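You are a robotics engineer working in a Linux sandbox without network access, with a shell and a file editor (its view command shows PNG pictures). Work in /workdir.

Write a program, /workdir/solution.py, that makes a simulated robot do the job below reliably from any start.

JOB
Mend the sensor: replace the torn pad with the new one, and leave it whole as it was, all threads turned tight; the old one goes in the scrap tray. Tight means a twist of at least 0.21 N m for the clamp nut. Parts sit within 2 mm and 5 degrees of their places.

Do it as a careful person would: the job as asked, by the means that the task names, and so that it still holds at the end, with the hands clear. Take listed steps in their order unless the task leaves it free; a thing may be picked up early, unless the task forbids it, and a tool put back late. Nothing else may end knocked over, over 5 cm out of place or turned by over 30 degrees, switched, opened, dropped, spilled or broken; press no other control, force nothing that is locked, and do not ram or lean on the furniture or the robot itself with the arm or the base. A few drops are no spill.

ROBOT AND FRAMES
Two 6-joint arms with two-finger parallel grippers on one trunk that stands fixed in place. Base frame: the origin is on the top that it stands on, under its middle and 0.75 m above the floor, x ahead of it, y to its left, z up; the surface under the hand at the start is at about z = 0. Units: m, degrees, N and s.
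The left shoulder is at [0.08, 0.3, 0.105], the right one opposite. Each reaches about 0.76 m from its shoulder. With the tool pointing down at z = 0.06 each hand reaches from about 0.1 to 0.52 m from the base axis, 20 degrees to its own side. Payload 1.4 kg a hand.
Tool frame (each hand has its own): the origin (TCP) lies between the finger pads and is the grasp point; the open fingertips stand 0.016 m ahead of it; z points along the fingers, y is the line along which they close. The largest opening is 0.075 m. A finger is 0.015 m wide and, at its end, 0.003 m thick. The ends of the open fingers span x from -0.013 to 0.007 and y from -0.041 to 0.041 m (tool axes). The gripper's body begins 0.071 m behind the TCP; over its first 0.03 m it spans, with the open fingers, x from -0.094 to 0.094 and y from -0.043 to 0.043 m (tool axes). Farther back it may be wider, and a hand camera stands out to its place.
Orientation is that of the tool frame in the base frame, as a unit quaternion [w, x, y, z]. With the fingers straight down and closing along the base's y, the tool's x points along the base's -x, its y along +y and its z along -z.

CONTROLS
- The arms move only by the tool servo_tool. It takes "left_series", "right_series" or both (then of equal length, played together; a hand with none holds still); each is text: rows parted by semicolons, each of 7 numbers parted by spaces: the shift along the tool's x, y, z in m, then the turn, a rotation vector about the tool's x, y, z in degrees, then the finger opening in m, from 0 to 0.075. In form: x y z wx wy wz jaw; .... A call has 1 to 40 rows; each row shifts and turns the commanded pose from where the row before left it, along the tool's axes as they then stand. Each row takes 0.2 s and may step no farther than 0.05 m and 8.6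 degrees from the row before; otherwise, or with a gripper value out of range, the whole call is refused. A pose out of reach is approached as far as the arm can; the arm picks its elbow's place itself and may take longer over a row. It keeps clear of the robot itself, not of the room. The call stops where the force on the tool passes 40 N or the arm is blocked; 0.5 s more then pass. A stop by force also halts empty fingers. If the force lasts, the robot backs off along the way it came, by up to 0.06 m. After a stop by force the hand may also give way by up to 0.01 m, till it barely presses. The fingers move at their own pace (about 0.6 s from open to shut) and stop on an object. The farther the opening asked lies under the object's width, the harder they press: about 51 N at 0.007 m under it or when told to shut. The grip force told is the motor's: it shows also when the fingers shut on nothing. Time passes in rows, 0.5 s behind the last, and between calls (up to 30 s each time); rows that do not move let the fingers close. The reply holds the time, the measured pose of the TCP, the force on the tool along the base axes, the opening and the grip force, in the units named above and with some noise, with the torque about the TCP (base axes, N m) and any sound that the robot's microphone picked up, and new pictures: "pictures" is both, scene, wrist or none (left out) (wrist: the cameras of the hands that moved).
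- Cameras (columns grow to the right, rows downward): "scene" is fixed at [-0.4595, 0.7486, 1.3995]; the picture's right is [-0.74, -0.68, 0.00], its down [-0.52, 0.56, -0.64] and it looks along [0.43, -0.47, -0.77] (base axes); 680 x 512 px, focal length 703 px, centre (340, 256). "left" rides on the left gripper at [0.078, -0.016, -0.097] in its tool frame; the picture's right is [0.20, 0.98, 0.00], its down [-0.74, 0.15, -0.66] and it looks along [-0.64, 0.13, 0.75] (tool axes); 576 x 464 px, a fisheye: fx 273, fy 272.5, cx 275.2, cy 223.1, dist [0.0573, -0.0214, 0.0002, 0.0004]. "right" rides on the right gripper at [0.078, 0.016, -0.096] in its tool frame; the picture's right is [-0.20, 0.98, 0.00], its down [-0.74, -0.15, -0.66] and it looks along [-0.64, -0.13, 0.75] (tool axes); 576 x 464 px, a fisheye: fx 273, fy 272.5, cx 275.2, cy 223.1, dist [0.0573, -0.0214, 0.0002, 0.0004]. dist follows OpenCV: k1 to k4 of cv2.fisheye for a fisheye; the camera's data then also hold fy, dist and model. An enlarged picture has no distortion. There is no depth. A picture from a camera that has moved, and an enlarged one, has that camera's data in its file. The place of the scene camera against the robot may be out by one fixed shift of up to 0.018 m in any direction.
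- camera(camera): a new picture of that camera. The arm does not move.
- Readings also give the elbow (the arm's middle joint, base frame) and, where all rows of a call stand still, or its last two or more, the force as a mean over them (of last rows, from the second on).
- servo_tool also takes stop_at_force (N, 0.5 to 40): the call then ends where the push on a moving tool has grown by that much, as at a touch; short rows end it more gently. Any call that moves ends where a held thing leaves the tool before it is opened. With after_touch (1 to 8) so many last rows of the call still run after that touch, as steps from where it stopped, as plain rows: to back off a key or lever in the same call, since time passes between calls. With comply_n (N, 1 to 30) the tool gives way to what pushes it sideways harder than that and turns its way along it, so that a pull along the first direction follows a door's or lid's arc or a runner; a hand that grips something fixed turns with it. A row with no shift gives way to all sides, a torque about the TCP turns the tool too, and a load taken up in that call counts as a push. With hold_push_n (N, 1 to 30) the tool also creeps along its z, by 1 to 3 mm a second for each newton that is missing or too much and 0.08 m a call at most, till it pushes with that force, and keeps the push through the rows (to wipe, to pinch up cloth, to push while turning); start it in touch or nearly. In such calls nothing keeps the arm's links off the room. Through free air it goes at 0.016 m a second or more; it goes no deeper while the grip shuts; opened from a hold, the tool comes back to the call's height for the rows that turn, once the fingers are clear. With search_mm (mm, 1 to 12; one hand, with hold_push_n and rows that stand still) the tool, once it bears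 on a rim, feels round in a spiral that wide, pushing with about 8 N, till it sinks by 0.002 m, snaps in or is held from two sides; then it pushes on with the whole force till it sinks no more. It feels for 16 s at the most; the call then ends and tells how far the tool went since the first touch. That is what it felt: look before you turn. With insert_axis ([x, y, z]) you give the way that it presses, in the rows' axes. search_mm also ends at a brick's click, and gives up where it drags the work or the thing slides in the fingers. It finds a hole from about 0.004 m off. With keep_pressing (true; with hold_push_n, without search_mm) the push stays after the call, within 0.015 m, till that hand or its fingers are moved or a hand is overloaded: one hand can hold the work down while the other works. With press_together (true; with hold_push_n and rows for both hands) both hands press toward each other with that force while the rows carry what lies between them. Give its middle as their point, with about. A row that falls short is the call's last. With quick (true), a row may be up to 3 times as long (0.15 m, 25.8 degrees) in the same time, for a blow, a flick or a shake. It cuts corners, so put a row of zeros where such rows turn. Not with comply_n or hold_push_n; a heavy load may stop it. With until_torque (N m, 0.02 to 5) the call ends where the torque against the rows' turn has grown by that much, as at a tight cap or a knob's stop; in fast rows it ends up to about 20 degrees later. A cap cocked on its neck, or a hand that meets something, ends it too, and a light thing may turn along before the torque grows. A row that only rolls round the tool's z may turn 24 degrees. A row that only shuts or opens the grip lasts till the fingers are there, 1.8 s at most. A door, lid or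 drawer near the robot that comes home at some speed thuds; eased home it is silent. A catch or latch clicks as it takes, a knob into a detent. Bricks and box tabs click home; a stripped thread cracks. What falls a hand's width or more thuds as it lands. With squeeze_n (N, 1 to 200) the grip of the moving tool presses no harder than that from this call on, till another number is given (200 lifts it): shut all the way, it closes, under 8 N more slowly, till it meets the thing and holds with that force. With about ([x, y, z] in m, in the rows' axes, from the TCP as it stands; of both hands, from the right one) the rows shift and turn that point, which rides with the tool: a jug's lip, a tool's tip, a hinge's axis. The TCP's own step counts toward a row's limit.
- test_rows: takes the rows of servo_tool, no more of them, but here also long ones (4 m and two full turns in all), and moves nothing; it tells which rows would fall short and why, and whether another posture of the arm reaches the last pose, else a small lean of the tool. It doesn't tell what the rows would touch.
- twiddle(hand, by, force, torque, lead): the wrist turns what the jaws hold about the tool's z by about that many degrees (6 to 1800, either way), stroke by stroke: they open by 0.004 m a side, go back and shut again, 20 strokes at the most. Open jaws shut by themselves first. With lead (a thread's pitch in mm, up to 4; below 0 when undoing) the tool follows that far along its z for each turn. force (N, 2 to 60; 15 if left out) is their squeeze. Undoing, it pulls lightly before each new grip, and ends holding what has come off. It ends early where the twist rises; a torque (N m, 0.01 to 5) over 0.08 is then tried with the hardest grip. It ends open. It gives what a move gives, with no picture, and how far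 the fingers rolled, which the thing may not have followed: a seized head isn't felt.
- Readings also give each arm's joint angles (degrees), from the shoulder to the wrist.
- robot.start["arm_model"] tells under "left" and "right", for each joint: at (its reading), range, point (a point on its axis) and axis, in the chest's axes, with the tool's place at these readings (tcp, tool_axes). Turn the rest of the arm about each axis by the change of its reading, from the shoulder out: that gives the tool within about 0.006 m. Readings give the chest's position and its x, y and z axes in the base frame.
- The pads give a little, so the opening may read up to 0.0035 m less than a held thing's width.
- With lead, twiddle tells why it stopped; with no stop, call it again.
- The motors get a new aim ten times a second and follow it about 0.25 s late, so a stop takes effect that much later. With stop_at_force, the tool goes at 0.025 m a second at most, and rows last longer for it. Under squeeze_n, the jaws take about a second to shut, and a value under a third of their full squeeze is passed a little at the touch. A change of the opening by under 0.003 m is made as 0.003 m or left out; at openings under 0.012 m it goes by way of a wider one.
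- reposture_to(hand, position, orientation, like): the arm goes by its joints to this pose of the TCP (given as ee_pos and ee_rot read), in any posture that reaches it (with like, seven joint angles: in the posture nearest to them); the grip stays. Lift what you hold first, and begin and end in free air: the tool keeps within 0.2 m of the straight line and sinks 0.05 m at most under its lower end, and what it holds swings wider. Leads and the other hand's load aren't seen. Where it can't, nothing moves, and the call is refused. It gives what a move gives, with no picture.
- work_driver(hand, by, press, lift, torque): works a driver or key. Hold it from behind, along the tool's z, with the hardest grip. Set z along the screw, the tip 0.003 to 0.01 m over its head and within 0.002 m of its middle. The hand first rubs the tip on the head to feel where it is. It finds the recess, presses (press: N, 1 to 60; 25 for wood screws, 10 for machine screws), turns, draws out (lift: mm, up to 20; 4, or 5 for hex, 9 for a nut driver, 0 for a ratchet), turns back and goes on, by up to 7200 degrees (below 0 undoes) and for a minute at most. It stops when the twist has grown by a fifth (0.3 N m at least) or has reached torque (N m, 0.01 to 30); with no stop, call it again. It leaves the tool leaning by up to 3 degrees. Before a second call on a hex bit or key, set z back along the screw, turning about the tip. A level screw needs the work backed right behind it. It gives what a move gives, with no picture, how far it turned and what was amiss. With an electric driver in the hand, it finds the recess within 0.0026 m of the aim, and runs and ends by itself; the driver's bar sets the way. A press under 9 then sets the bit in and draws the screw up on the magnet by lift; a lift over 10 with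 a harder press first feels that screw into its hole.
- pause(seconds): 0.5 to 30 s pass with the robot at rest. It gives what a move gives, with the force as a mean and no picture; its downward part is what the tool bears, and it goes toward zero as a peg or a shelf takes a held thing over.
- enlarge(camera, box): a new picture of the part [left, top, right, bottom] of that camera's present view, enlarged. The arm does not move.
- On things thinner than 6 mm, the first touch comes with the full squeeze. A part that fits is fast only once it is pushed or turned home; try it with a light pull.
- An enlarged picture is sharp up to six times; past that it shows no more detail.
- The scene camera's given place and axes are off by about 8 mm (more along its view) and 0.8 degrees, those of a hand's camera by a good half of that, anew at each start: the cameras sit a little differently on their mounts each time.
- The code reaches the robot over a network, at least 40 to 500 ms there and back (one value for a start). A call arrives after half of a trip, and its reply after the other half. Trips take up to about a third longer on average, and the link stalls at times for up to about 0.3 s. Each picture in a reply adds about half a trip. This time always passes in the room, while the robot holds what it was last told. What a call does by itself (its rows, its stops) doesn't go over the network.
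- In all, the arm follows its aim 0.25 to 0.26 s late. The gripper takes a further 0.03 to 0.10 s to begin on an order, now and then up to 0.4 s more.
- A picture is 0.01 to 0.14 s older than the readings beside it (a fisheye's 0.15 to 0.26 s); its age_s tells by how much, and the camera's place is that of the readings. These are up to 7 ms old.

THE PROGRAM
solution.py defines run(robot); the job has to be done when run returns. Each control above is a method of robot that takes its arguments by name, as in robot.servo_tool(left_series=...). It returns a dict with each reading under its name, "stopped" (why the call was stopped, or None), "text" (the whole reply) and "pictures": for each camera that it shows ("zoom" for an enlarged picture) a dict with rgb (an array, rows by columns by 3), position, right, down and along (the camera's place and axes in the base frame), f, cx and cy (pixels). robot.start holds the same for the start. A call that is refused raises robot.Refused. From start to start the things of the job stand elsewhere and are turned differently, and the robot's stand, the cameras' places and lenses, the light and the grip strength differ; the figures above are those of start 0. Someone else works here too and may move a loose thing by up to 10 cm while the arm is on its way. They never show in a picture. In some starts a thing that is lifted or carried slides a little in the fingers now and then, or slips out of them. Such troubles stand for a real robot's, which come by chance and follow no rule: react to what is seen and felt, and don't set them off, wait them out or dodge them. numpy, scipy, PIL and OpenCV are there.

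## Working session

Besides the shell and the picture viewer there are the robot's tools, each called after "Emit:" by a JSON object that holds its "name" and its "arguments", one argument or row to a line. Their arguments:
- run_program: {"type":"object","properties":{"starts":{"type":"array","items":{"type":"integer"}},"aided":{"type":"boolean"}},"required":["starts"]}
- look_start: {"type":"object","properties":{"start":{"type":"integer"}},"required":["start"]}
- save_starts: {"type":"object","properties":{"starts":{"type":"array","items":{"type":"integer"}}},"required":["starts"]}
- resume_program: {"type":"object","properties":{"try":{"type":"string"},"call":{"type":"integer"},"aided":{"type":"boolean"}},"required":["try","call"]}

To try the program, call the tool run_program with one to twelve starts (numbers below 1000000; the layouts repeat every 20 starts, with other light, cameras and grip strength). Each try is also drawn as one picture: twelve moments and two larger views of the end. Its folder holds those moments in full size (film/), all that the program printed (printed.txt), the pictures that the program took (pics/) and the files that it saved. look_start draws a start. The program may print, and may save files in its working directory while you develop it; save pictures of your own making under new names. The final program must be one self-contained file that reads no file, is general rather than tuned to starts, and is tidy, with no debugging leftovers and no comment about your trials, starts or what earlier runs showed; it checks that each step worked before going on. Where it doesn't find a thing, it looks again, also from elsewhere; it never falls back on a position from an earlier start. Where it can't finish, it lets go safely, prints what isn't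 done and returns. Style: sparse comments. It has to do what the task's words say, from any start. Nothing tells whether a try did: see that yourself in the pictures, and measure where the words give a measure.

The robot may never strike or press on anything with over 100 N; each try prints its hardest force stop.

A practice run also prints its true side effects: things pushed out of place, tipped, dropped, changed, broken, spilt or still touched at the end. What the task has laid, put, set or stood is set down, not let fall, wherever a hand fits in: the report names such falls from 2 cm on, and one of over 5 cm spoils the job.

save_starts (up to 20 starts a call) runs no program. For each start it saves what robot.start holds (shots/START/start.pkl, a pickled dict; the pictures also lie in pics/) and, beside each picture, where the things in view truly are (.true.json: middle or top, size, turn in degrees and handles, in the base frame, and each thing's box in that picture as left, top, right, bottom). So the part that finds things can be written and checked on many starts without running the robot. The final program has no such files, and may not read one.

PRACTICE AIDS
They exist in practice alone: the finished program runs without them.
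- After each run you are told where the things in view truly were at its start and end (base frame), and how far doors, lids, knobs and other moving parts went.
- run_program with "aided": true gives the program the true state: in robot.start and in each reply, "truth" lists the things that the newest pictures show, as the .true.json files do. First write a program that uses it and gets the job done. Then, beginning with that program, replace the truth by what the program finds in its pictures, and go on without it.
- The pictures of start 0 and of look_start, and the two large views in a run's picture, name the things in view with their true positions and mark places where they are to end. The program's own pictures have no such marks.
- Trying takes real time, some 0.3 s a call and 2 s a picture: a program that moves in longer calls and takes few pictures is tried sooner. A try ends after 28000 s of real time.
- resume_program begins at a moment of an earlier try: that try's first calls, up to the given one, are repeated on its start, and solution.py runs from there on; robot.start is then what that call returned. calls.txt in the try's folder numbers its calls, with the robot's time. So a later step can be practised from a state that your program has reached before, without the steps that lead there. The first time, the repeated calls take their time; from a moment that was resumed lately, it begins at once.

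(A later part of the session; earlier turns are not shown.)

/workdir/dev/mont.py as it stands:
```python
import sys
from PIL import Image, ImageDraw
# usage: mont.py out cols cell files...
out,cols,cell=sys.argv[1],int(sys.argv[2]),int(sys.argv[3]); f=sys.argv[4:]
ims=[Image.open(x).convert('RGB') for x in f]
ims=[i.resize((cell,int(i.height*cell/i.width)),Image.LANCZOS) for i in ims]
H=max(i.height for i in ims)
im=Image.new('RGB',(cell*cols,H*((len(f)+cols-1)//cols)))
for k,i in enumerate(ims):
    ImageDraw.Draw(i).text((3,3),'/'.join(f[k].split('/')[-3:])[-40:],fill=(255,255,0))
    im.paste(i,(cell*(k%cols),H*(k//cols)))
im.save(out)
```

```bash
cd /workdir; cat src/50_things.py
```

```text
# ---------------------------------------------------------------- the things

class Thing:
    """Found roughly by a template on a plan view, then exactly by its edges. Its origin is at its foot.

    levels are the heights at which it may stand, rough is how far off the template may be (mm).
    A match needs the quality and count in plenty, or those in enough if it bears out a close guess.
    """
    levels, yaws, rough, view, waist = (0,), range(0, 180, 6), 22, 0.075, 0.7
    pose, seated, doubted = None, False, False

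    def __init__(self, name, shape):
        self.name, self.shape = name, shape

    def middle(self, T):
        return apply(T, [0, 0, self.shape.top * self.waist])

    def candidates(self, picture, sensor):
        found = []
        for level in self.levels:
            plan = Plan(picture, level * MM + self.shape.top)
            found += [(score, lifted(T, -self.shape.top))
                      for score, T in plan.peaks(self.feature(plan), self.template, self.yaws)]
        return self.distinct(picture, found)

    def distinct(self, picture, found):
        """Of scored poses, the best four that lie apart in the picture."""
        kept = []
        for _, T in sorted(found, key=lambda item: -item[0]):
            ray = unit(self.middle(T) - picture.pose[:3, 3])
            if len(kept) < 4 and all(np.linalg.norm(ray - other) > 0.04 for _, other in kept):
                kept.append((T, ray))
        return [T for T, _ in kept]

    def measure(self, picture, guess, doubt):
        """The pose in the camera's frame, or None. doubt tells how far off the guess may be (mm)."""
        match = self.match(picture, guess, doubt)
        T = picture.pose @ match.T
        close = np.linalg.norm(self.middle(T) - self.middle(guess)) < 0.01 and tilt_of(inv(guess) @ T) < 20
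        quality, count = self.enough if close and doubt < 10 else self.plenty
        return match.T if match.quality > quality and match.count > count else None

    def match(self, picture, guess, doubt):
        T, model = inv(picture.pose) @ guess, self.model()
        pixels = doubt * MM * picture.f[0] / np.linalg.norm(T[:3, 3])
        reaches = [reach for reach in (24, 12) if reach < 1.5 * pixels] + [6, 3, 2]
        prior = spread(doubt, doubt, doubt / 3, doubt / 2)
        best = Match(picture, model, T, prior, reaches)
        for a in range(45, 360, 90):
            if best.quality < 0.85 or doubt > 10:
                start = T @ pose(apply(pose(yaw=a), [0.6 * doubt * MM, 0, 0]))
                best = max(best, Match(picture, model, start, prior, reaches), key=lambda m: m.count)
        while 0 < best.quality < 0.92:
            again = Match(picture, model, best.T, prior, reaches[-3:])
            if again.count < best.count + 3:
                break
            best = again
        return best


class Tray(Thing):
    view = 0.13

    def __init__(self):
        super().__init__('scrap tray', Prism(140, 110, 8, 0, 25))

    def feature(self, plan):
        return plan.red()

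    def template(self, xy):
        gap = self.shape.distance(xy) / MM
        return gap < -2, (gap > 4) & (gap < 15)

    def measure(self, picture, guess, doubt):
        plan = Plan(picture, self.shape.top * 0.6)
        found = plan.peaks(plan.red(), self.template, self.yaws, 0.4)
        score, T = max(found, key=lambda item: item[0], default=(0, None))
        return inv(picture.pose) @ lifted(T, -plan.height) if score > 0.45 else None


class Part(Thing):
    """A thing that is handled. grips maps the hand's turn on it to its width there.

    tip is the fingertips' height over its foot, squeeze how far under its width the jaws are sent,
    entry how far it sinks once it meets its seat, shifts how far from its middle it may be taken
    (all mm). turns are the ways round that it fits.
    """
    levels, turns, most_slant, most_tilt = (0, 15, 50), (0, 180), 30, 55
    leans, shifts = (0, -8, 8, -15, 15, -22, 22), (0,)

    def __init__(self, name, shape, seat, seated=True):
        super().__init__(name, shape)
        self.seat, self.seated, self.hold = pose(np.array(seat) * MM), seated, None
        self.attempts, self.misses = [], deque(maxlen=3)

    def rematch(self, picture, best, starts, reaches):
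        """The best of a match and those that begin at other poses of the part's middle."""
        starts = [inv(picture.pose) @ T @ pose(-self.middle(pose())) for T in starts]
        model = self.model()
        others = sorted((Match(picture, model, T, spread(6, 6, 6, 6), reaches) for T in starts), key=lambda m: m.score)
        others += [Match(picture, model, other.T, spread(4, 4, 10, 6), (8, 5, 3, 2)) for other in others[-5:]]
        return max([best] + others, key=lambda m: m.score + 0.01 * (m is best))

    def grasps(self):
        """Poses of the tool on the part, each with the part's width there and a worth."""
        for shift, lean, (turn, width) in product(self.shifts, self.leans, self.grips.items()):
            tips = pose(np.array([shift, 0, self.tip + 6 * abs(np.sin(lean * DEG))]) * MM, yaw=turn) @ pitched(lean)
            worth = 1 / (1 + abs(lean) / 12 + abs(shift) / 20) / width
            yield tips @ DOWN @ pose((0, 0, -TIP * MM)), width * MM, worth

    def aim(self):
        """The least shift from the seat's middle that keeps away from the places where the part has missed."""
        shifts = [np.array([x, y, 0]) * 0.25 * MM for x, y in product(range(-12, 13), repeat=2)]
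        return min((shift for shift in shifts if all(np.hypot(*(shift - miss)[:2]) > 1.6 * MM for miss in self.misses)),
                   key=np.linalg.norm)

    @property
    def slant(self):
        """The angle between the held part's axis and the hand's."""
        return tilt_of(DOWN @ self.hold)

    def lies(self):
        """The ways in which the held part may be set down on the origin, the best first."""
        yield pose()

    def is_in(self, T):
        """Whether a held part, at a pose in the sensor's frame, has passed the rim of its seat."""
        return self.sits(T)

    def sits(self, T, slack=1.0):
        """Whether a pose in the sensor's frame is that of the part in its seat."""
        miss = (T - self.seat)[:3, 3] / MM
        return max(np.hypot(*miss[:2]) / 3, abs(miss[2]) / 2.3, tilt_of(T) / 3, abs(wrap(yaw_of(T), 180)) / 5) < slack


class Frame(Part):
    grips, tip, squeeze, entry = {0: 54, 180: 54}, 1.5, 4.0, STUD_TOP - BODY_TOP
    shifts, enough, plenty = (0, -15, 15, -30, 30), (0.62, 35), (0.68, 120)
    rests = [twist(np.radians([0, 0, 0, roll, pitch, 0])) for roll in (-25, 0, 25) for pitch in range(-40, 41, 20)]

    def __init__(self):
        super().__init__('clamp frame', Prism(120, 54, 3, 0, FRAME_HEIGHT), (0, 0, BODY_TOP))

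    def model(self):
        return frame_model()

    def match(self, picture, guess, doubt):
        """A loose frame may lean on the sensor, and then lies higher or lower than guessed."""
        best, eye, middle = super().match(picture, guess, doubt), picture.pose[:3, 3], self.middle(guess)
        if self.seated or doubt < 20 or best.score > 0.8:
            return best
        starts = [pose(eye + (middle - eye) * (z - eye[2]) / (middle[2] - eye[2]), yaw=yaw_of(guess)) @ lean
                  for z in (0.01, 0.035, 0.06) for lean in self.rests]
        return self.rematch(picture, best, starts, (24, 16, 8, 2))

    def feature(self, plan):
        return plan.blue()

    def template(self, xy):
        gap, window = self.shape.distance(xy) / MM, Prism(42, 32, 0, 0, 0).distance(xy) / MM
        return (gap < -1) & (window > 1), (gap > 4) & (gap < 12) | (window < -3)


class Tumbler(Part):
    """A small part that may come to rest on its side or upside down.

    rests are the ways in which it may lie, safe_tilts those from which it won't roll over when let go.
    roam is how far it may get when it falls. least_facing leaves out the views from the side
    in which any straight edges would pass for it.
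    """

    @property
    def tipped(self):
        return not self.seated and tilt_of(self.pose) > self.most_tilt

    def candidates(self, picture, sensor):
        """The likeliest outlines on the table, on the sensor's plate and on its top."""
        matches = []
        for height, centre, radius, count in ((0.017, self.pose, self.roam, 200), (0.031, sensor.pose, 0.1, 80),
                                              (0.065, sensor.pose, 0.075, 40)):
            found = Plan(picture, height).outlines(self, centre[:2, 3], radius)
            matches += [Match(picture, self.model(), inv(picture.pose) @ T, spread(4, 6, 8, 6), (5, 3, 2))
                        for T in found[-count:]]
        return self.distinct(picture, [(match.score, picture.pose @ match.T) for match in matches])

    def match(self, picture, guess, doubt):
        best, middle = super().match(picture, guess, doubt), self.middle(guess)
        if self.seated or best.score > 0.7:
            return best
        found = Plan(picture, middle[2]).outlines(self, middle[:2], 0.012 + doubt * MM)
        middle = np.mean([self.middle(T) for T in found[-6:]] or [middle], 0)
        for reaches in ((24, 16, 8, 2), (16, 8, 4, 2)):
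            if best.score <= 0.7:
                best = self.rematch(picture, best, [pose(middle) @ rest for rest in self.rests], reaches)
                middle = self.middle(picture.pose @ best.T)
        return best

    def grasps(self):
        """A part that has tipped over is taken with the hand leaning toward its top."""
        if not self.tipped:
            yield from super().grasps()
            return
        middle, tilt = self.middle(self.pose), tilt_of(self.pose)
        height = (middle[2] - apply(self.pose, self.shape.corners())[:, 2].min()) / MM
        for (yaw, width), lean, turn in product(self.sides(), range(38, 33 if tilt > 150 else -12, -3), (0, 180)):
            depth = min((height - 2 - 6 * abs(np.sin(lean * DEG))) / np.cos(lean * DEG), 7)
            T = pose(middle, yaw=yaw) @ pitched(lean) @ pose(yaw=turn) @ DOWN @ pose((0, 0, (depth - TIP) * MM))
            grasp = inv(self.pose) @ T
            yield grasp, width * MM, np.exp(-tilt_of(grasp @ DOWN) / 25)

    def lies(self):
        """What the hand cannot set upright, it sets down less tipped than it was."""
        for tilt, way in product(self.safe_tilts if self.slant > 10 else [0], (-1, 1)):
            T = pose(R=(inv(self.hold) @ pitched(way * tilt) @ self.hold)[:3, :3])
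            if tilt_of(T @ inv(self.hold) @ DOWN) < 41:
                yield pose((*-self.middle(T)[:2], -apply(T, self.shape.corners())[:, 2].min())) @ T


class Nut(Tumbler):
    """engaged counts its turns on the stud."""
    grips, tip, squeeze, entry = dict.fromkeys(range(0, 360, 30), 27.5), 3.0, 3.5, STUD_TOP - THREAD_TOP
    turns, leans, most_slant, most_tilt = range(0, 360, 30), (0,), 7, 20
    rough, view, roam, least_facing = 12, 0.06, 0.6, 0.4
    enough, plenty = (0.52, 50), (0.67, 50)
    rests = [pose(), pitched(180)] + [pose(yaw=yaw) @ pitched(tilt) for tilt in (39, 90) for yaw in range(0, 360, 20)]
    safe_tilts = [*range(0, 109, 3), 180]

    def __init__(self, side):
        super().__init__('clamp nut', disc(28, 0, NUT_HEIGHT), (side * STUD_X, 0, FRAME_TOP))
        self.tight = False

    @property
    def engaged(self):
        return (THREAD_TOP - self.seat[2, 3] / MM) / THREAD_PITCH

    @engaged.setter
    def engaged(self, turns):
        self.seat[2, 3] = (THREAD_TOP - turns * THREAD_PITCH) * MM

    def is_in(self, T):
        return self.sits(T) and T[2, 3] < (THREAD_TOP + 1.4) * MM

    def sits(self, T, slack=1.0):
        miss = (T - self.seat)[:3, 3] / MM
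        return max(np.hypot(*miss[:2]), abs(miss[2]) * 0.8, tilt_of(T) / 5) < 2.5 * slack

    def model(self):
        return nut_model()

    def match(self, picture, guess, doubt):
        """A nut looks much the same either way up. Its turn about its own axis stays that of the guess."""
        best = super().match(picture, guess, doubt)
        if not self.seated:
            upturned = picture.pose @ best.T @ pose(self.middle(pose())) @ pitched(180)
            best = self.rematch(picture, best, [upturned], (16, 8, 4, 2))
        best.T = best.T @ pose(yaw=-yaw_of(inv(guess) @ picture.pose @ best.T))
        return best

    def sides(self):
        """The ways in which a hand may lean on the tipped part, each with the width between its fingers."""
        yaws = range(0, 360, 20) if tilt_of(self.pose) > 150 else [np.arctan2(*self.pose[1::-1, 2]) / DEG]
        return [(yaw, self.grips[0]) for yaw in yaws]


class Pad(Tumbler):
    """Upright, it is told by its dots and taken by its gel; tipped over, by its edges and its flange."""
    grips, tip, squeeze, entry = {0: 30, 90: 40, 180: 30, 270: 40}, 9.0, 3.2, BODY_TOP - POCKET_FLOOR
    rough, view, waist, roam, least_facing = 50, 0.038, 0.15, 0.16, 0.0
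    enough, plenty = (0.6, 50), (0.81, 100)
    rests = [pose(yaw=yaw) @ pitched(tilt) @ pose(yaw=turn)
             for tilt, turn in [(180, 0), *product((110, 150), (0, 90))] for yaw in range(0, 360, 15)]
    safe_tilts = [*range(0, 50, 3), 113, 180]

    def __init__(self, torn):
        super().__init__('torn pad' if torn else 'new pad', Prism(50, 40, 0, 0, PAD_HEIGHT), (0, 0, POCKET_FLOOR), torn)
        self.torn = torn

    def model(self):
        return pad_model()

    def candidates(self, picture, sensor):
        """First places that tile the view: the dots show only in an enlarged picture."""
        ahead = pose((*picture.pose[:2, 3], 0), yaw=np.arctan2(*picture.pose[1::-1, 2]) / DEG)
        yield from (ahead @ pose((x, y, 0.008)) for x in (0.11, 0.0) for y in (0, -0.12, 0.12))
        if self.hold is not None:
            yield from super().candidates(picture, sensor)

    def measure(self, picture, guess, doubt):
        near = inv(picture.pose) @ guess
        for T in pads_in(picture, self.middle(guess)[2] + 0.015, near if doubt < 5 else None):
            place = picture.pose @ T
            plausible = tilt_of(place) < self.most_tilt and abs(place[2, 3] - guess[2, 3]) < 0.06
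            if plausible and self.is_torn(picture, T) == self.torn:
                return way_round(T, near)
        return super().measure(picture, guess, min(doubt, 12)) if tilt_of(guess) > self.most_tilt else None

    def sides(self):
        return [(np.arctan2(*(way * self.pose[1::-1, axis])) / DEG + 90, 2 * self.shape.half[axis] / MM)
                for axis in (0, 1) for way in (-1, 1) if abs(self.pose[2, axis]) < 0.72]

    @staticmethod
    def is_torn(picture, T):
        """A tear shows between the dots as a streak that is darker than both its sides."""
        ij = np.moveaxis(np.mgrid[-1.5:2, -2.5:2.6:0.2], 0, -1)
        P = np.dstack([ij * DOT_PITCH, np.full(ij.shape[:2], PAD_HEIGHT)]) * MM
        shade = np.log(picture.sample(picture.project(apply(T, P))).mean(-1) + 10)
        return np.median((np.minimum(shade[:, :-8], shade[:, 8:]) - shade[:, 4:-4]).max(1)) > 0.3


class Sensor(Thing):
    view, enough, plenty = 0.09, (0.47, 80), (0.47, 80)

    def __init__(self, frame, nuts):
        super().__init__('sensor', Prism(120, 54, 3, 0, FRAME_TOP))
        self.frame, self.nuts = frame, nuts

    def model(self):
        gel = Prism(40, 30, 3, BODY_TOP, POCKET_FLOOR + PAD_HEIGHT)
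        model = base_model(bare=not self.frame.seated) + Model([], [gel])
        if self.frame.seated:
            model += frame_model(BODY_TOP, 0.4, holes=False)
        for nut in self.nuts:
            x = nut.seat[0, 3] / MM
            if not nut.seated:
                model += stud_model(FRAME_TOP if self.frame.seated else BODY_TOP, x)
            elif abs(nut.engaged - THREAD_TURNS) < 0.01:
                model += nut_model(FRAME_TOP, x)
            else:
                model += Model([], [disc(29, FRAME_TOP, THREAD_TOP + NUT_HEIGHT, (x, 0))])
        return model

    def screen(self, part):
        """The bulk within and behind which a loose part's edges don't count. The pocket's would pass for a pad's."""
        top = STUD_TOP if isinstance(part, Pad) else FRAME_TOP if self.frame.seated else BODY_TOP
        return Prism(120, 54 if self.frame.seated else 48, 2, 0, top - 4)

    def feature(self, plan):
        return plan.blue() if self.frame.seated else plan.dark()

    def template(self, xy):
        if self.frame.seated:
            return self.frame.template(xy)
        gap = self.shape.distance(xy) / MM
        return (gap < -3) & (abs(xy[..., 0]) > 0.027), (gap > 10) & (gap < 22)
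```

```bash
cd /workdir; d=runs/033_start172; cat $d/printed.txt | head -40 | cut -c1-150; awk '$2>380 && $2<720' $d/calls.txt | grep -v servo | awk '{printf "%s:%s:%s ", $1,$2,substr($4,1,3)}'; echo; ls $d/pics | grep png | sed -n '1,6p'; ls $d/film
```

```text
Looking again: the clamp frame slipped out of the fingers
Looking again: the scrap tray is not where it was
Looking again: the scrap tray is not where it was
Looking again: the scrap tray is not where it was
Looking again: the scrap tray is not where it was
Looking again: the scrap tray is not where it was
Looking again: the scrap tray is not where it was
Looking again: the scrap tray is not where it was
Looking again: the scrap tray is not where it was
Looking again: the torn pad slipped out of the fingers
Looking again: the left arm was stopped: stopped in row 7 (left hand): the force on the tool passed its limit at 46 N (the readings are from after the
Looking again: the left arm was stopped: stopped in row 8 (left hand): the force on the tool passed its limit at 42 N (the readings are from after the
Looking again: the clamp nut does not go in
Looking again: the torn pad is not where it was
Looking again: the right hand met something
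Looking again: the right hand met something
Looking again: the right hand met something
Looking again: the right hand met something
Looking again: the right hand met something
Looking again: the right hand met something
Looking again: the right hand met something
Looking again: the right hand met something
Looking again: the right hand met something
Looking again: the right hand met something
Looking again: the right hand met something
Looking again: the right hand met something
Looking again: the right hand met something
Looking again: the right hand met something
Gave up: a step went wrong again and again. Not done: stand the torn pad up, put the torn pad in the tray, check the work.
216:386.9:enl 222:395.4:enl 228:404.1:enl 234:412.7:enl 240:421.3:enl 246:429.9:enl 252:438.6:enl 258:447.2:enl 264:455.8:enl 270:464.5:enl 276:473.4:enl 282:482.1:enl 288:490.8:enl 297:502.7:enl 309:518.8:enl 327:540.1:enl 331:549.9:cam 334:558.4:enl 335:558.8:enl 337:561.0:enl 338:561.5:enl 354:587.1:cam 355:589.2:enl 358:599.1:enl 359:599.5:enl 361:601.7:enl 362:602.1:enl 375:621.2:enl 376:621.9:enl 378:625.2:cam 379:626.1:enl 381:629.7:enl 382:630.5:enl 384:634.0:cam 385:634.9:enl 387:638.5:enl 388:639.2:enl 390:642.6:cam 391:643.4:enl 393:647.0:enl 394:647.7:enl 396:651.1:cam 397:652.0:enl 399:655.4:enl 400:656.1:enl 402:659.6:cam 403:660.5:enl 405:664.0:enl 406:664.7:enl 408:668.1:cam 409:668.8:enl 411:672.3:enl 412:673.0:enl 414:676.4:cam 415:677.2:enl 417:680.6:enl 418:681.4:enl 420:684.9:cam 421:685.7:enl 425:694.8:cam 426:695.1:enl 430:703.2:enl 432:705.4:enl 439:718.2:enl 440:718.5:enl 
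000_left.png
000_right.png
000_scene.png
004_zoom.png
007_left.png
008_zoom.png
00_0s.png
01_47s.png
02_100s.png
03_213s.png
04_334s.png
05_510s.png
06_700s.png
07_866s.png
08_1070s.png
09_1480s.png
10_1840s.png
11_2238s.png
```

```bash
cd /workdir; cat src/35_search.py | sed -n 1,110p
```

```text
# ---------------------------------------------------------------- finding the parts

CELL = 1.5 * MM


class Plan:
    """A picture laid out on a level plane, as if seen from straight above."""

    def __init__(self, picture, height):
        self.height, self.eye = height, picture.pose[:3, 3]
        self.xy = self.eye[:2] + np.moveaxis(np.mgrid[-200:200, -200:200], 0, -1) * CELL
        P = apply(inv(picture.pose), np.dstack([self.xy, np.full(self.xy.shape[:2], height)]))
        self.rgb, self.seen = picture.sample(picture.project(P)), picture.sees(P)
        self.rgb *= 128 / np.median(self.rgb[self.seen], 0) if self.seen.any() else 1

    def tint(self, channel, against):
        return (self.rgb[..., channel] - self.rgb[..., against]) / (self.rgb.sum(-1) + 30)

    def blue(self):
        return (self.tint(2, 0) - 0.1) / 0.15

    def red(self):
        return (self.tint(0, 1) - 0.1) / 0.15

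    def dark(self):
        return (65 - self.rgb.mean(-1)) / 25

    def edges(self):
        shade = cv2.GaussianBlur(np.log(self.rgb.mean(-1) + 20), (0, 0), 0.6)
        return np.hypot(*np.gradient(shade)) / 0.06

    @staticmethod
    def stamp(yaw, size):
        """Coordinates, in a turned thing's own frame, of the cells around it."""
        n = int(size / CELL)
        return np.moveaxis(np.mgrid[-n:n + 1, -n:n + 1], 0, -1) * CELL @ pose(yaw=yaw)[:2, :2]

    def peaks(self, feature, template, yaws, hidden=0.0):
        """Scores and poses of the best places for a template that tells where the feature is and is not."""
        feature = np.where(self.seen, np.clip(feature, 0, 1), hidden).astype(np.float32)
        scores = []
        for yaw in yaws:
            on, off = template(self.stamp(yaw, 0.105))
            scores.append(cv2.filter2D(feature, -1, on / on.sum() - off / off.sum(), borderType=cv2.BORDER_CONSTANT))
        best, turn = np.max(scores, 0), np.argmax(scores, 0)
        return [(best[i, j], pose((*self.xy[i, j], self.height), yaw=yaws[turn[i, j]]))
                for i, j in np.argwhere((best == cv2.dilate(best, np.ones((21, 21)))) & (best > 0.3))]

    def outlines(self, part, centre, radius):
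        """The poses within a circle where a part's edges fit best, one for each tile and rest, the best last.

        The part's middle lies on the plane. Directions are compared as doubled angles.
        """
        dx, dy = np.gradient(cv2.GaussianBlur(np.log(self.rgb + 20), (0, 0), 0.5), axis=(0, 1))
        grain = ((dx + 1j * dy) ** 2).mean(-1)
        grain = (grain * self.seen / (abs(grain) + 0.03 ** 2)).astype(np.complex64)
        grain, found = np.dstack([grain.real, grain.imag]), []
        usable = self.seen & (np.linalg.norm(self.xy - centre, axis=-1) < radius)
        for i, j in product(range(5, 320, 30), repeat=2):
            tile, around = np.s_[i + 30:i + 60, j + 30:j + 60], grain[i:i + 90, j:j + 90]
            for rest in part.rests if usable[tile].any() else ():
                T = pose((*self.xy[tile][15, 15], self.height)) @ rest @ pose(-part.middle(pose()))
                if abs(T[:3, 2] @ unit(T[:3, 3] - self.eye)) >= part.least_facing:
                    stencil = self.stencil(part.model(), T, self.xy[tile][15, 15])
                    score = cv2.matchTemplate(around, stencil, cv2.TM_CCORR) * usable[tile]
                    at = np.unravel_index(score.argmax(), score.shape)
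                    found.append((score[at], pose((*(np.array(at) - 15) * CELL, 0)) @ T))
        return [T for _, T in sorted(found, key=lambda item: item[0])]

    def stencil(self, model, T, centre):
        rows = model.samples(apply(inv(T), self.eye))
        rays = apply(T, rows[:, :3] + np.array([0, 1e-4])[:, None, None] * rows[:, 3:6]) - self.eye
        at, ahead = (self.eye[:2] + rays[..., :2] * (self.height - self.eye[2]) / rays[..., 2:] - centre) / CELL + 30
        along, cells = unit(ahead - at) @ [1, 1j], np.clip(at, 0, 59.99)
        stencil = np.zeros((61, 61), np.complex64)
        for corner in np.ndindex(2, 2):
            share = abs(cells % 1 + corner - 1).prod(1)
            np.add.at(stencil, tuple((cells.astype(int) + corner).T), -along ** 2 * share * rows[:, 10])
        mass = abs(stencil).sum() * np.linalg.norm(stencil) * 8
        return np.dstack([stencil.real, stencil.imag]) / np.sqrt(mass)

    def bare(self):
        """Cells that show nothing but the table."""
        coloured = np.maximum(abs(self.tint(2, 0)), abs(self.tint(0, 1))) > 0.05
        busy = (coloured | (self.edges() > 1) | (self.rgb.mean(-1) < 65)).astype(np.float32)
        return self.seen & (cv2.blur(busy, (3, 3)) < 0.3)


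def on_plane(picture, uv, height):
    """Where pixels of an enlarged picture lie on a level plane."""
    rays = np.c_[(uv - picture.c) / picture.f, np.ones(len(uv))] @ picture.pose[:3, :3].T
    eye = picture.pose[:3, 3]
    return eye[:2] + rays[:, :2] * (height - eye[2]) / np.minimum(rays[:, 2:], -0.2)


def dark_dots(picture, radius):
    """Centres of the spots that are darker than all of a ring around them."""
    shade = cv2.GaussianBlur(np.log(picture.rgb.mean(-1) + 15), (0, 0), max(radius * 0.5, 0.7))
    ring = np.zeros((41, 41), np.uint8)
    cv2.circle(ring, (20, 20), int(np.clip(2.2 * radius + 0.5, 3, 20)), 1)
    pit = cv2.filter2D(shade, -1, ring / ring.sum()) - shade
    found = (pit == cv2.dilate(pit, np.ones((2 * int(1.5 * radius) + 3,) * 2))) & (picture.blocked == 0)
    found &= cv2.erode(shade, ring) - shade > np.maximum(0.45 * pit, 0.05)
    v, u = np.array(np.nonzero(found[1:-1, 1:-1])) + 1
    du, dv = ((a - b) / (2 * (a + b - 2 * pit[v, u]) - 1e-9)
              for a, b in ((pit[v, u - 1], pit[v, u + 1]), (pit[v - 1, u], pit[v + 1, u])))
    return np.c_[u + du, v + dv]


def lattices(xy):
```

```bash
cd /workdir; d=runs/033_start172; ls $d/pics | grep png | awk -F_ '$1>=300 && $1<=640' | tr '\n' ' ' | cut -c1-2500; echo; cat $d/pics/$(ls $d/pics | grep json | sed -n 5p) | head -c 600
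```

```text
305_zoom.png 312_zoom.png 318_zoom.png 324_zoom.png 331_zoom.png 340_zoom.png 353_zoom.png 372_zoom.png 376_right.png 379_zoom.png 380_zoom.png 382_zoom.png 383_zoom.png 400_right.png 401_zoom.png 405_zoom.png 406_zoom.png 408_zoom.png 409_zoom.png 422_zoom.png 423_zoom.png 425_right.png 426_zoom.png 429_zoom.png 430_zoom.png 432_right.png 433_zoom.png 435_zoom.png 436_zoom.png 438_right.png 439_zoom.png 441_zoom.png 442_zoom.png 444_right.png 445_zoom.png 447_zoom.png 448_zoom.png 450_right.png 451_zoom.png 454_zoom.png 455_zoom.png 457_right.png 458_zoom.png 460_zoom.png 461_zoom.png 463_right.png 464_zoom.png 466_zoom.png 467_zoom.png 469_right.png 470_zoom.png 474_right.png 475_zoom.png 480_zoom.png 482_zoom.png 489_zoom.png 490_zoom.png 492_zoom.png 493_zoom.png 495_zoom.png 496_zoom.png 498_zoom.png 499_zoom.png 501_zoom.png 502_zoom.png 504_zoom.png 505_zoom.png 514_zoom.png 515_zoom.png 519_zoom.png 520_zoom.png 525_zoom.png 527_zoom.png 534_zoom.png 535_zoom.png 538_zoom.png 539_zoom.png 541_zoom.png 542_zoom.png 544_zoom.png 545_zoom.png 547_zoom.png 548_zoom.png 550_zoom.png 551_zoom.png 553_zoom.png 554_zoom.png 556_zoom.png 557_zoom.png 573_zoom.png 574_zoom.png 579_zoom.png 580_zoom.png 584_zoom.png 586_zoom.png 592_zoom.png 593_zoom.png 595_zoom.png 596_zoom.png 598_zoom.png 599_zoom.png 601_zoom.png 602_zoom.png 608_zoom.png 609_zoom.png 618_zoom.png 625_zoom.png 631_zoom.png 639_zoom.png 

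{"position": [0.189, 0.0765, 0.2514], "right": [0.7047, 0.7092, -0.0211], "down": [0.5191, -0.4951, 0.6967], "along": [0.4837, -0.5019, -0.7171], "f": 273.0, "cx": 275.2, "cy": 223.1, "fy": 272.5, "dist": [0.0573, -0.0214, 0.0002, 0.0004], "model": "fisheye", "age_s": 0.192}
```

```bash
cd /workdir; d=runs/033_start172/pics; python dev/mont.py pics/m.png 4 330 $d/376_right.png $d/383_zoom.png $d/400_right.png $d/401_zoom.png $d/409_zoom.png $d/422_zoom.png $d/423_zoom.png $d/425_right.png $d/426_zoom.png $d/430_zoom.png $d/469_right.png $d/474_right.png $d/475_zoom.png $d/480_zoom.png $d/482_zoom.png $d/489_zoom.png
```

```text
(no output)
```

View /workdir/pics/m.png

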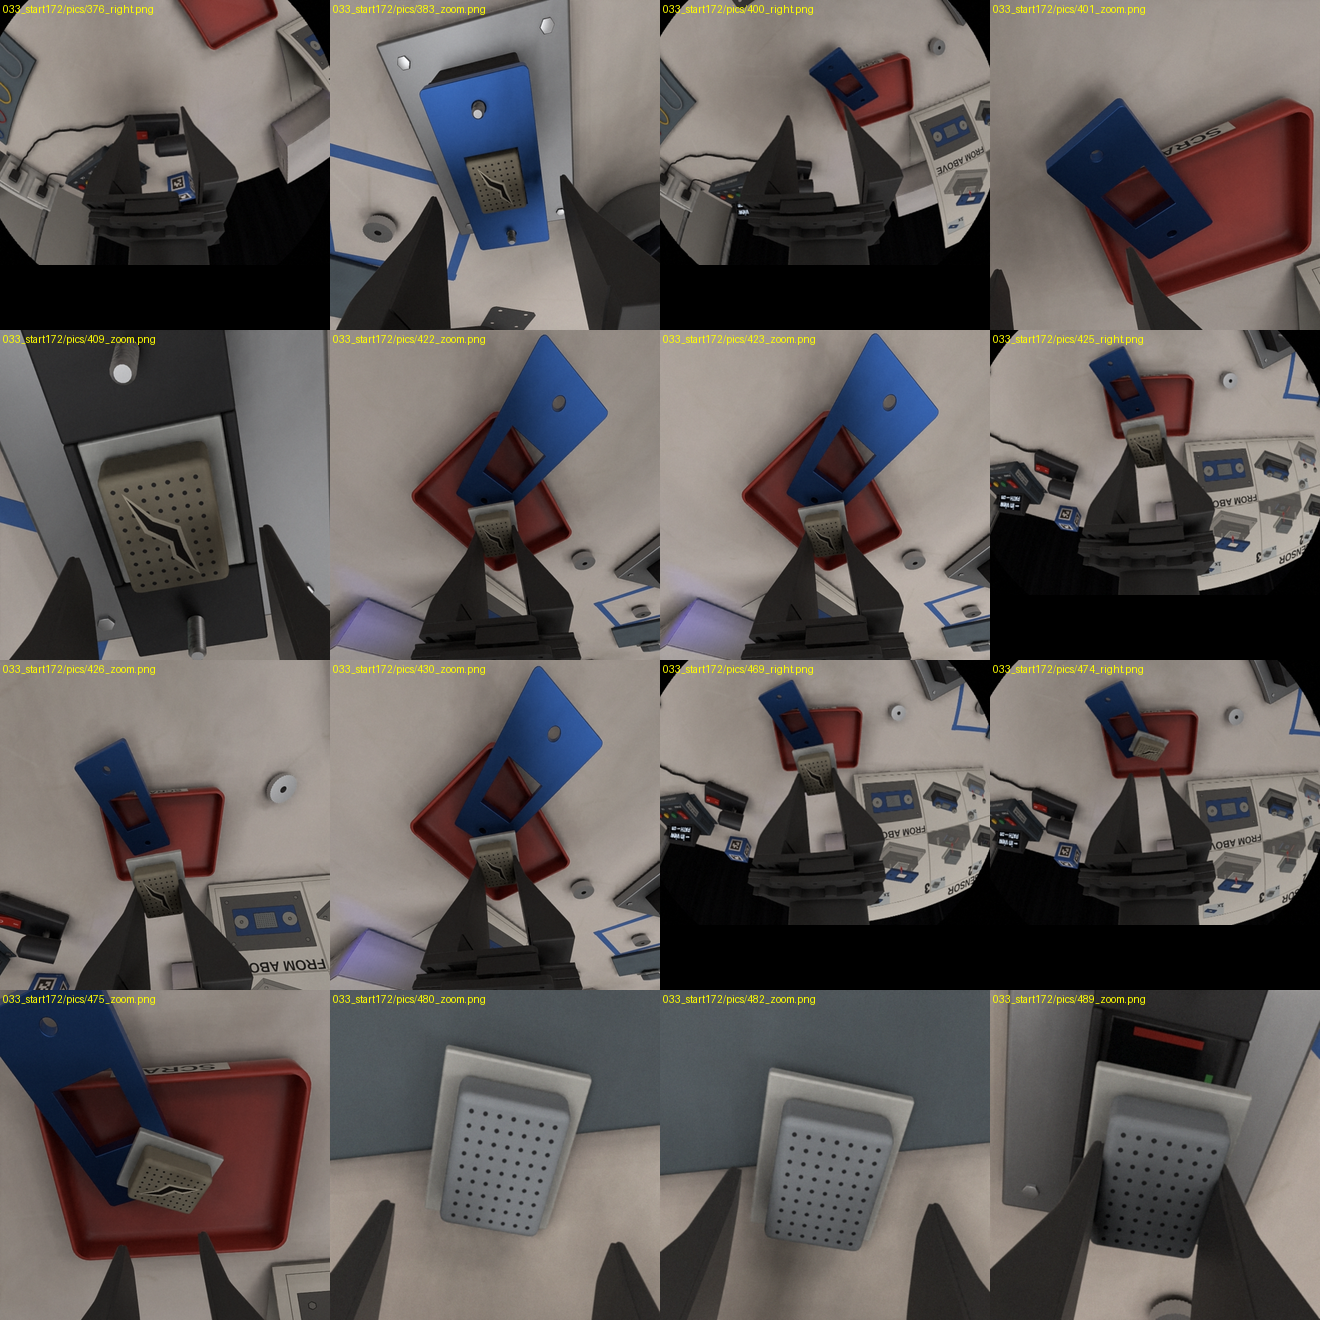

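```bash
cd /workdir; d=runs/033_start172/pics; python dev/mont.py pics/m.png 5 264 $d/514_zoom.png $d/519_zoom.png $d/520_zoom.png $d/525_zoom.png $d/527_zoom.png $d/534_zoom.png $d/535_zoom.png $d/539_zoom.png $d/557_zoom.png $d/573_zoom.png $d/574_zoom.png $d/579_zoom.png $d/580_zoom.png $d/584_zoom.png $d/586_zoom.png $d/592_zoom.png $d/593_zoom.png $d/602_zoom.png $d/608_zoom.png $d/609_zoom.png; ls $d | grep png | awk -F_ '$1>640' | sort -n | tr '\n' ' ' | sed 's/_zoom.png//g; s/.png//g' | cut -c1-2500; cat dev/lg.sh
```

```text
646 652 658 666 673 680 707 708 713 715 724 725 727 728 731 732 734 735 738 739 740 742 743 745 746 748 749 751 752 754 755 757 758 761 762 763 765 766 768 769 771 772 774 775 777 778 780 781 784 785 787 788 789 793 794 798 799 801 802 804 805 807 808 810 811 817 818 822 832 840 847 854 861 868 875 883 890 897 904 911 918 925 933 940 947 954 961 968 975 983 990 1004 1021 1022 1026 1027 1028 1030_right 1031 1032 1033 1034 1035 1036 1037 1039 1040 1041 1043_right 1044 1045 1046 1047 1048 1049 1050 1051 1052 1054 1056_right 1057 1058 1059 1060 1061 1062 1063 1064 1065 1066 1068_right 1069 1070 1071 1072 1073 1074 1075 1077 1078 1079 1081_right 1082 1083 1084 1085 1086 1087 1088 1089 1090 1091 1094_right 1095 1096 1097 1098 1099 1100 1101 1102 1103 1104 1106_right 1107 1108 1109 1110 1111 1112 1113 1114 1117 1118 1119 1121_right 1124 1126 1131_right 1134 1137 1142_right 1145 1147 1152_right 1156 1159 1164_right 1167 1169 1174_right 1177 1180 1185_right 1188 1190 1196_right 1199 1202 1207_right 1210 1212 1217_right 1220 1223 1228_right 1231 1233 1239_right 1242 1245 1250_right 1253 1255 1260_right 1263 1266 
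#!/bin/bash
# lg.sh RUN FROM TO : log lines between two call numbers
awk -v a=${2:-0} -v b=${3:-99999} '{ if ($1+0>0 || $1=="0") n=$1+0; if (n>=a && n<=b) print }' /workdir/runs/$1/out.txt | sed 's/  */ /g; s/\[ /[/g; s/ cpu 0\.[0-4]$//' | cut -c1-${W:-170}
```

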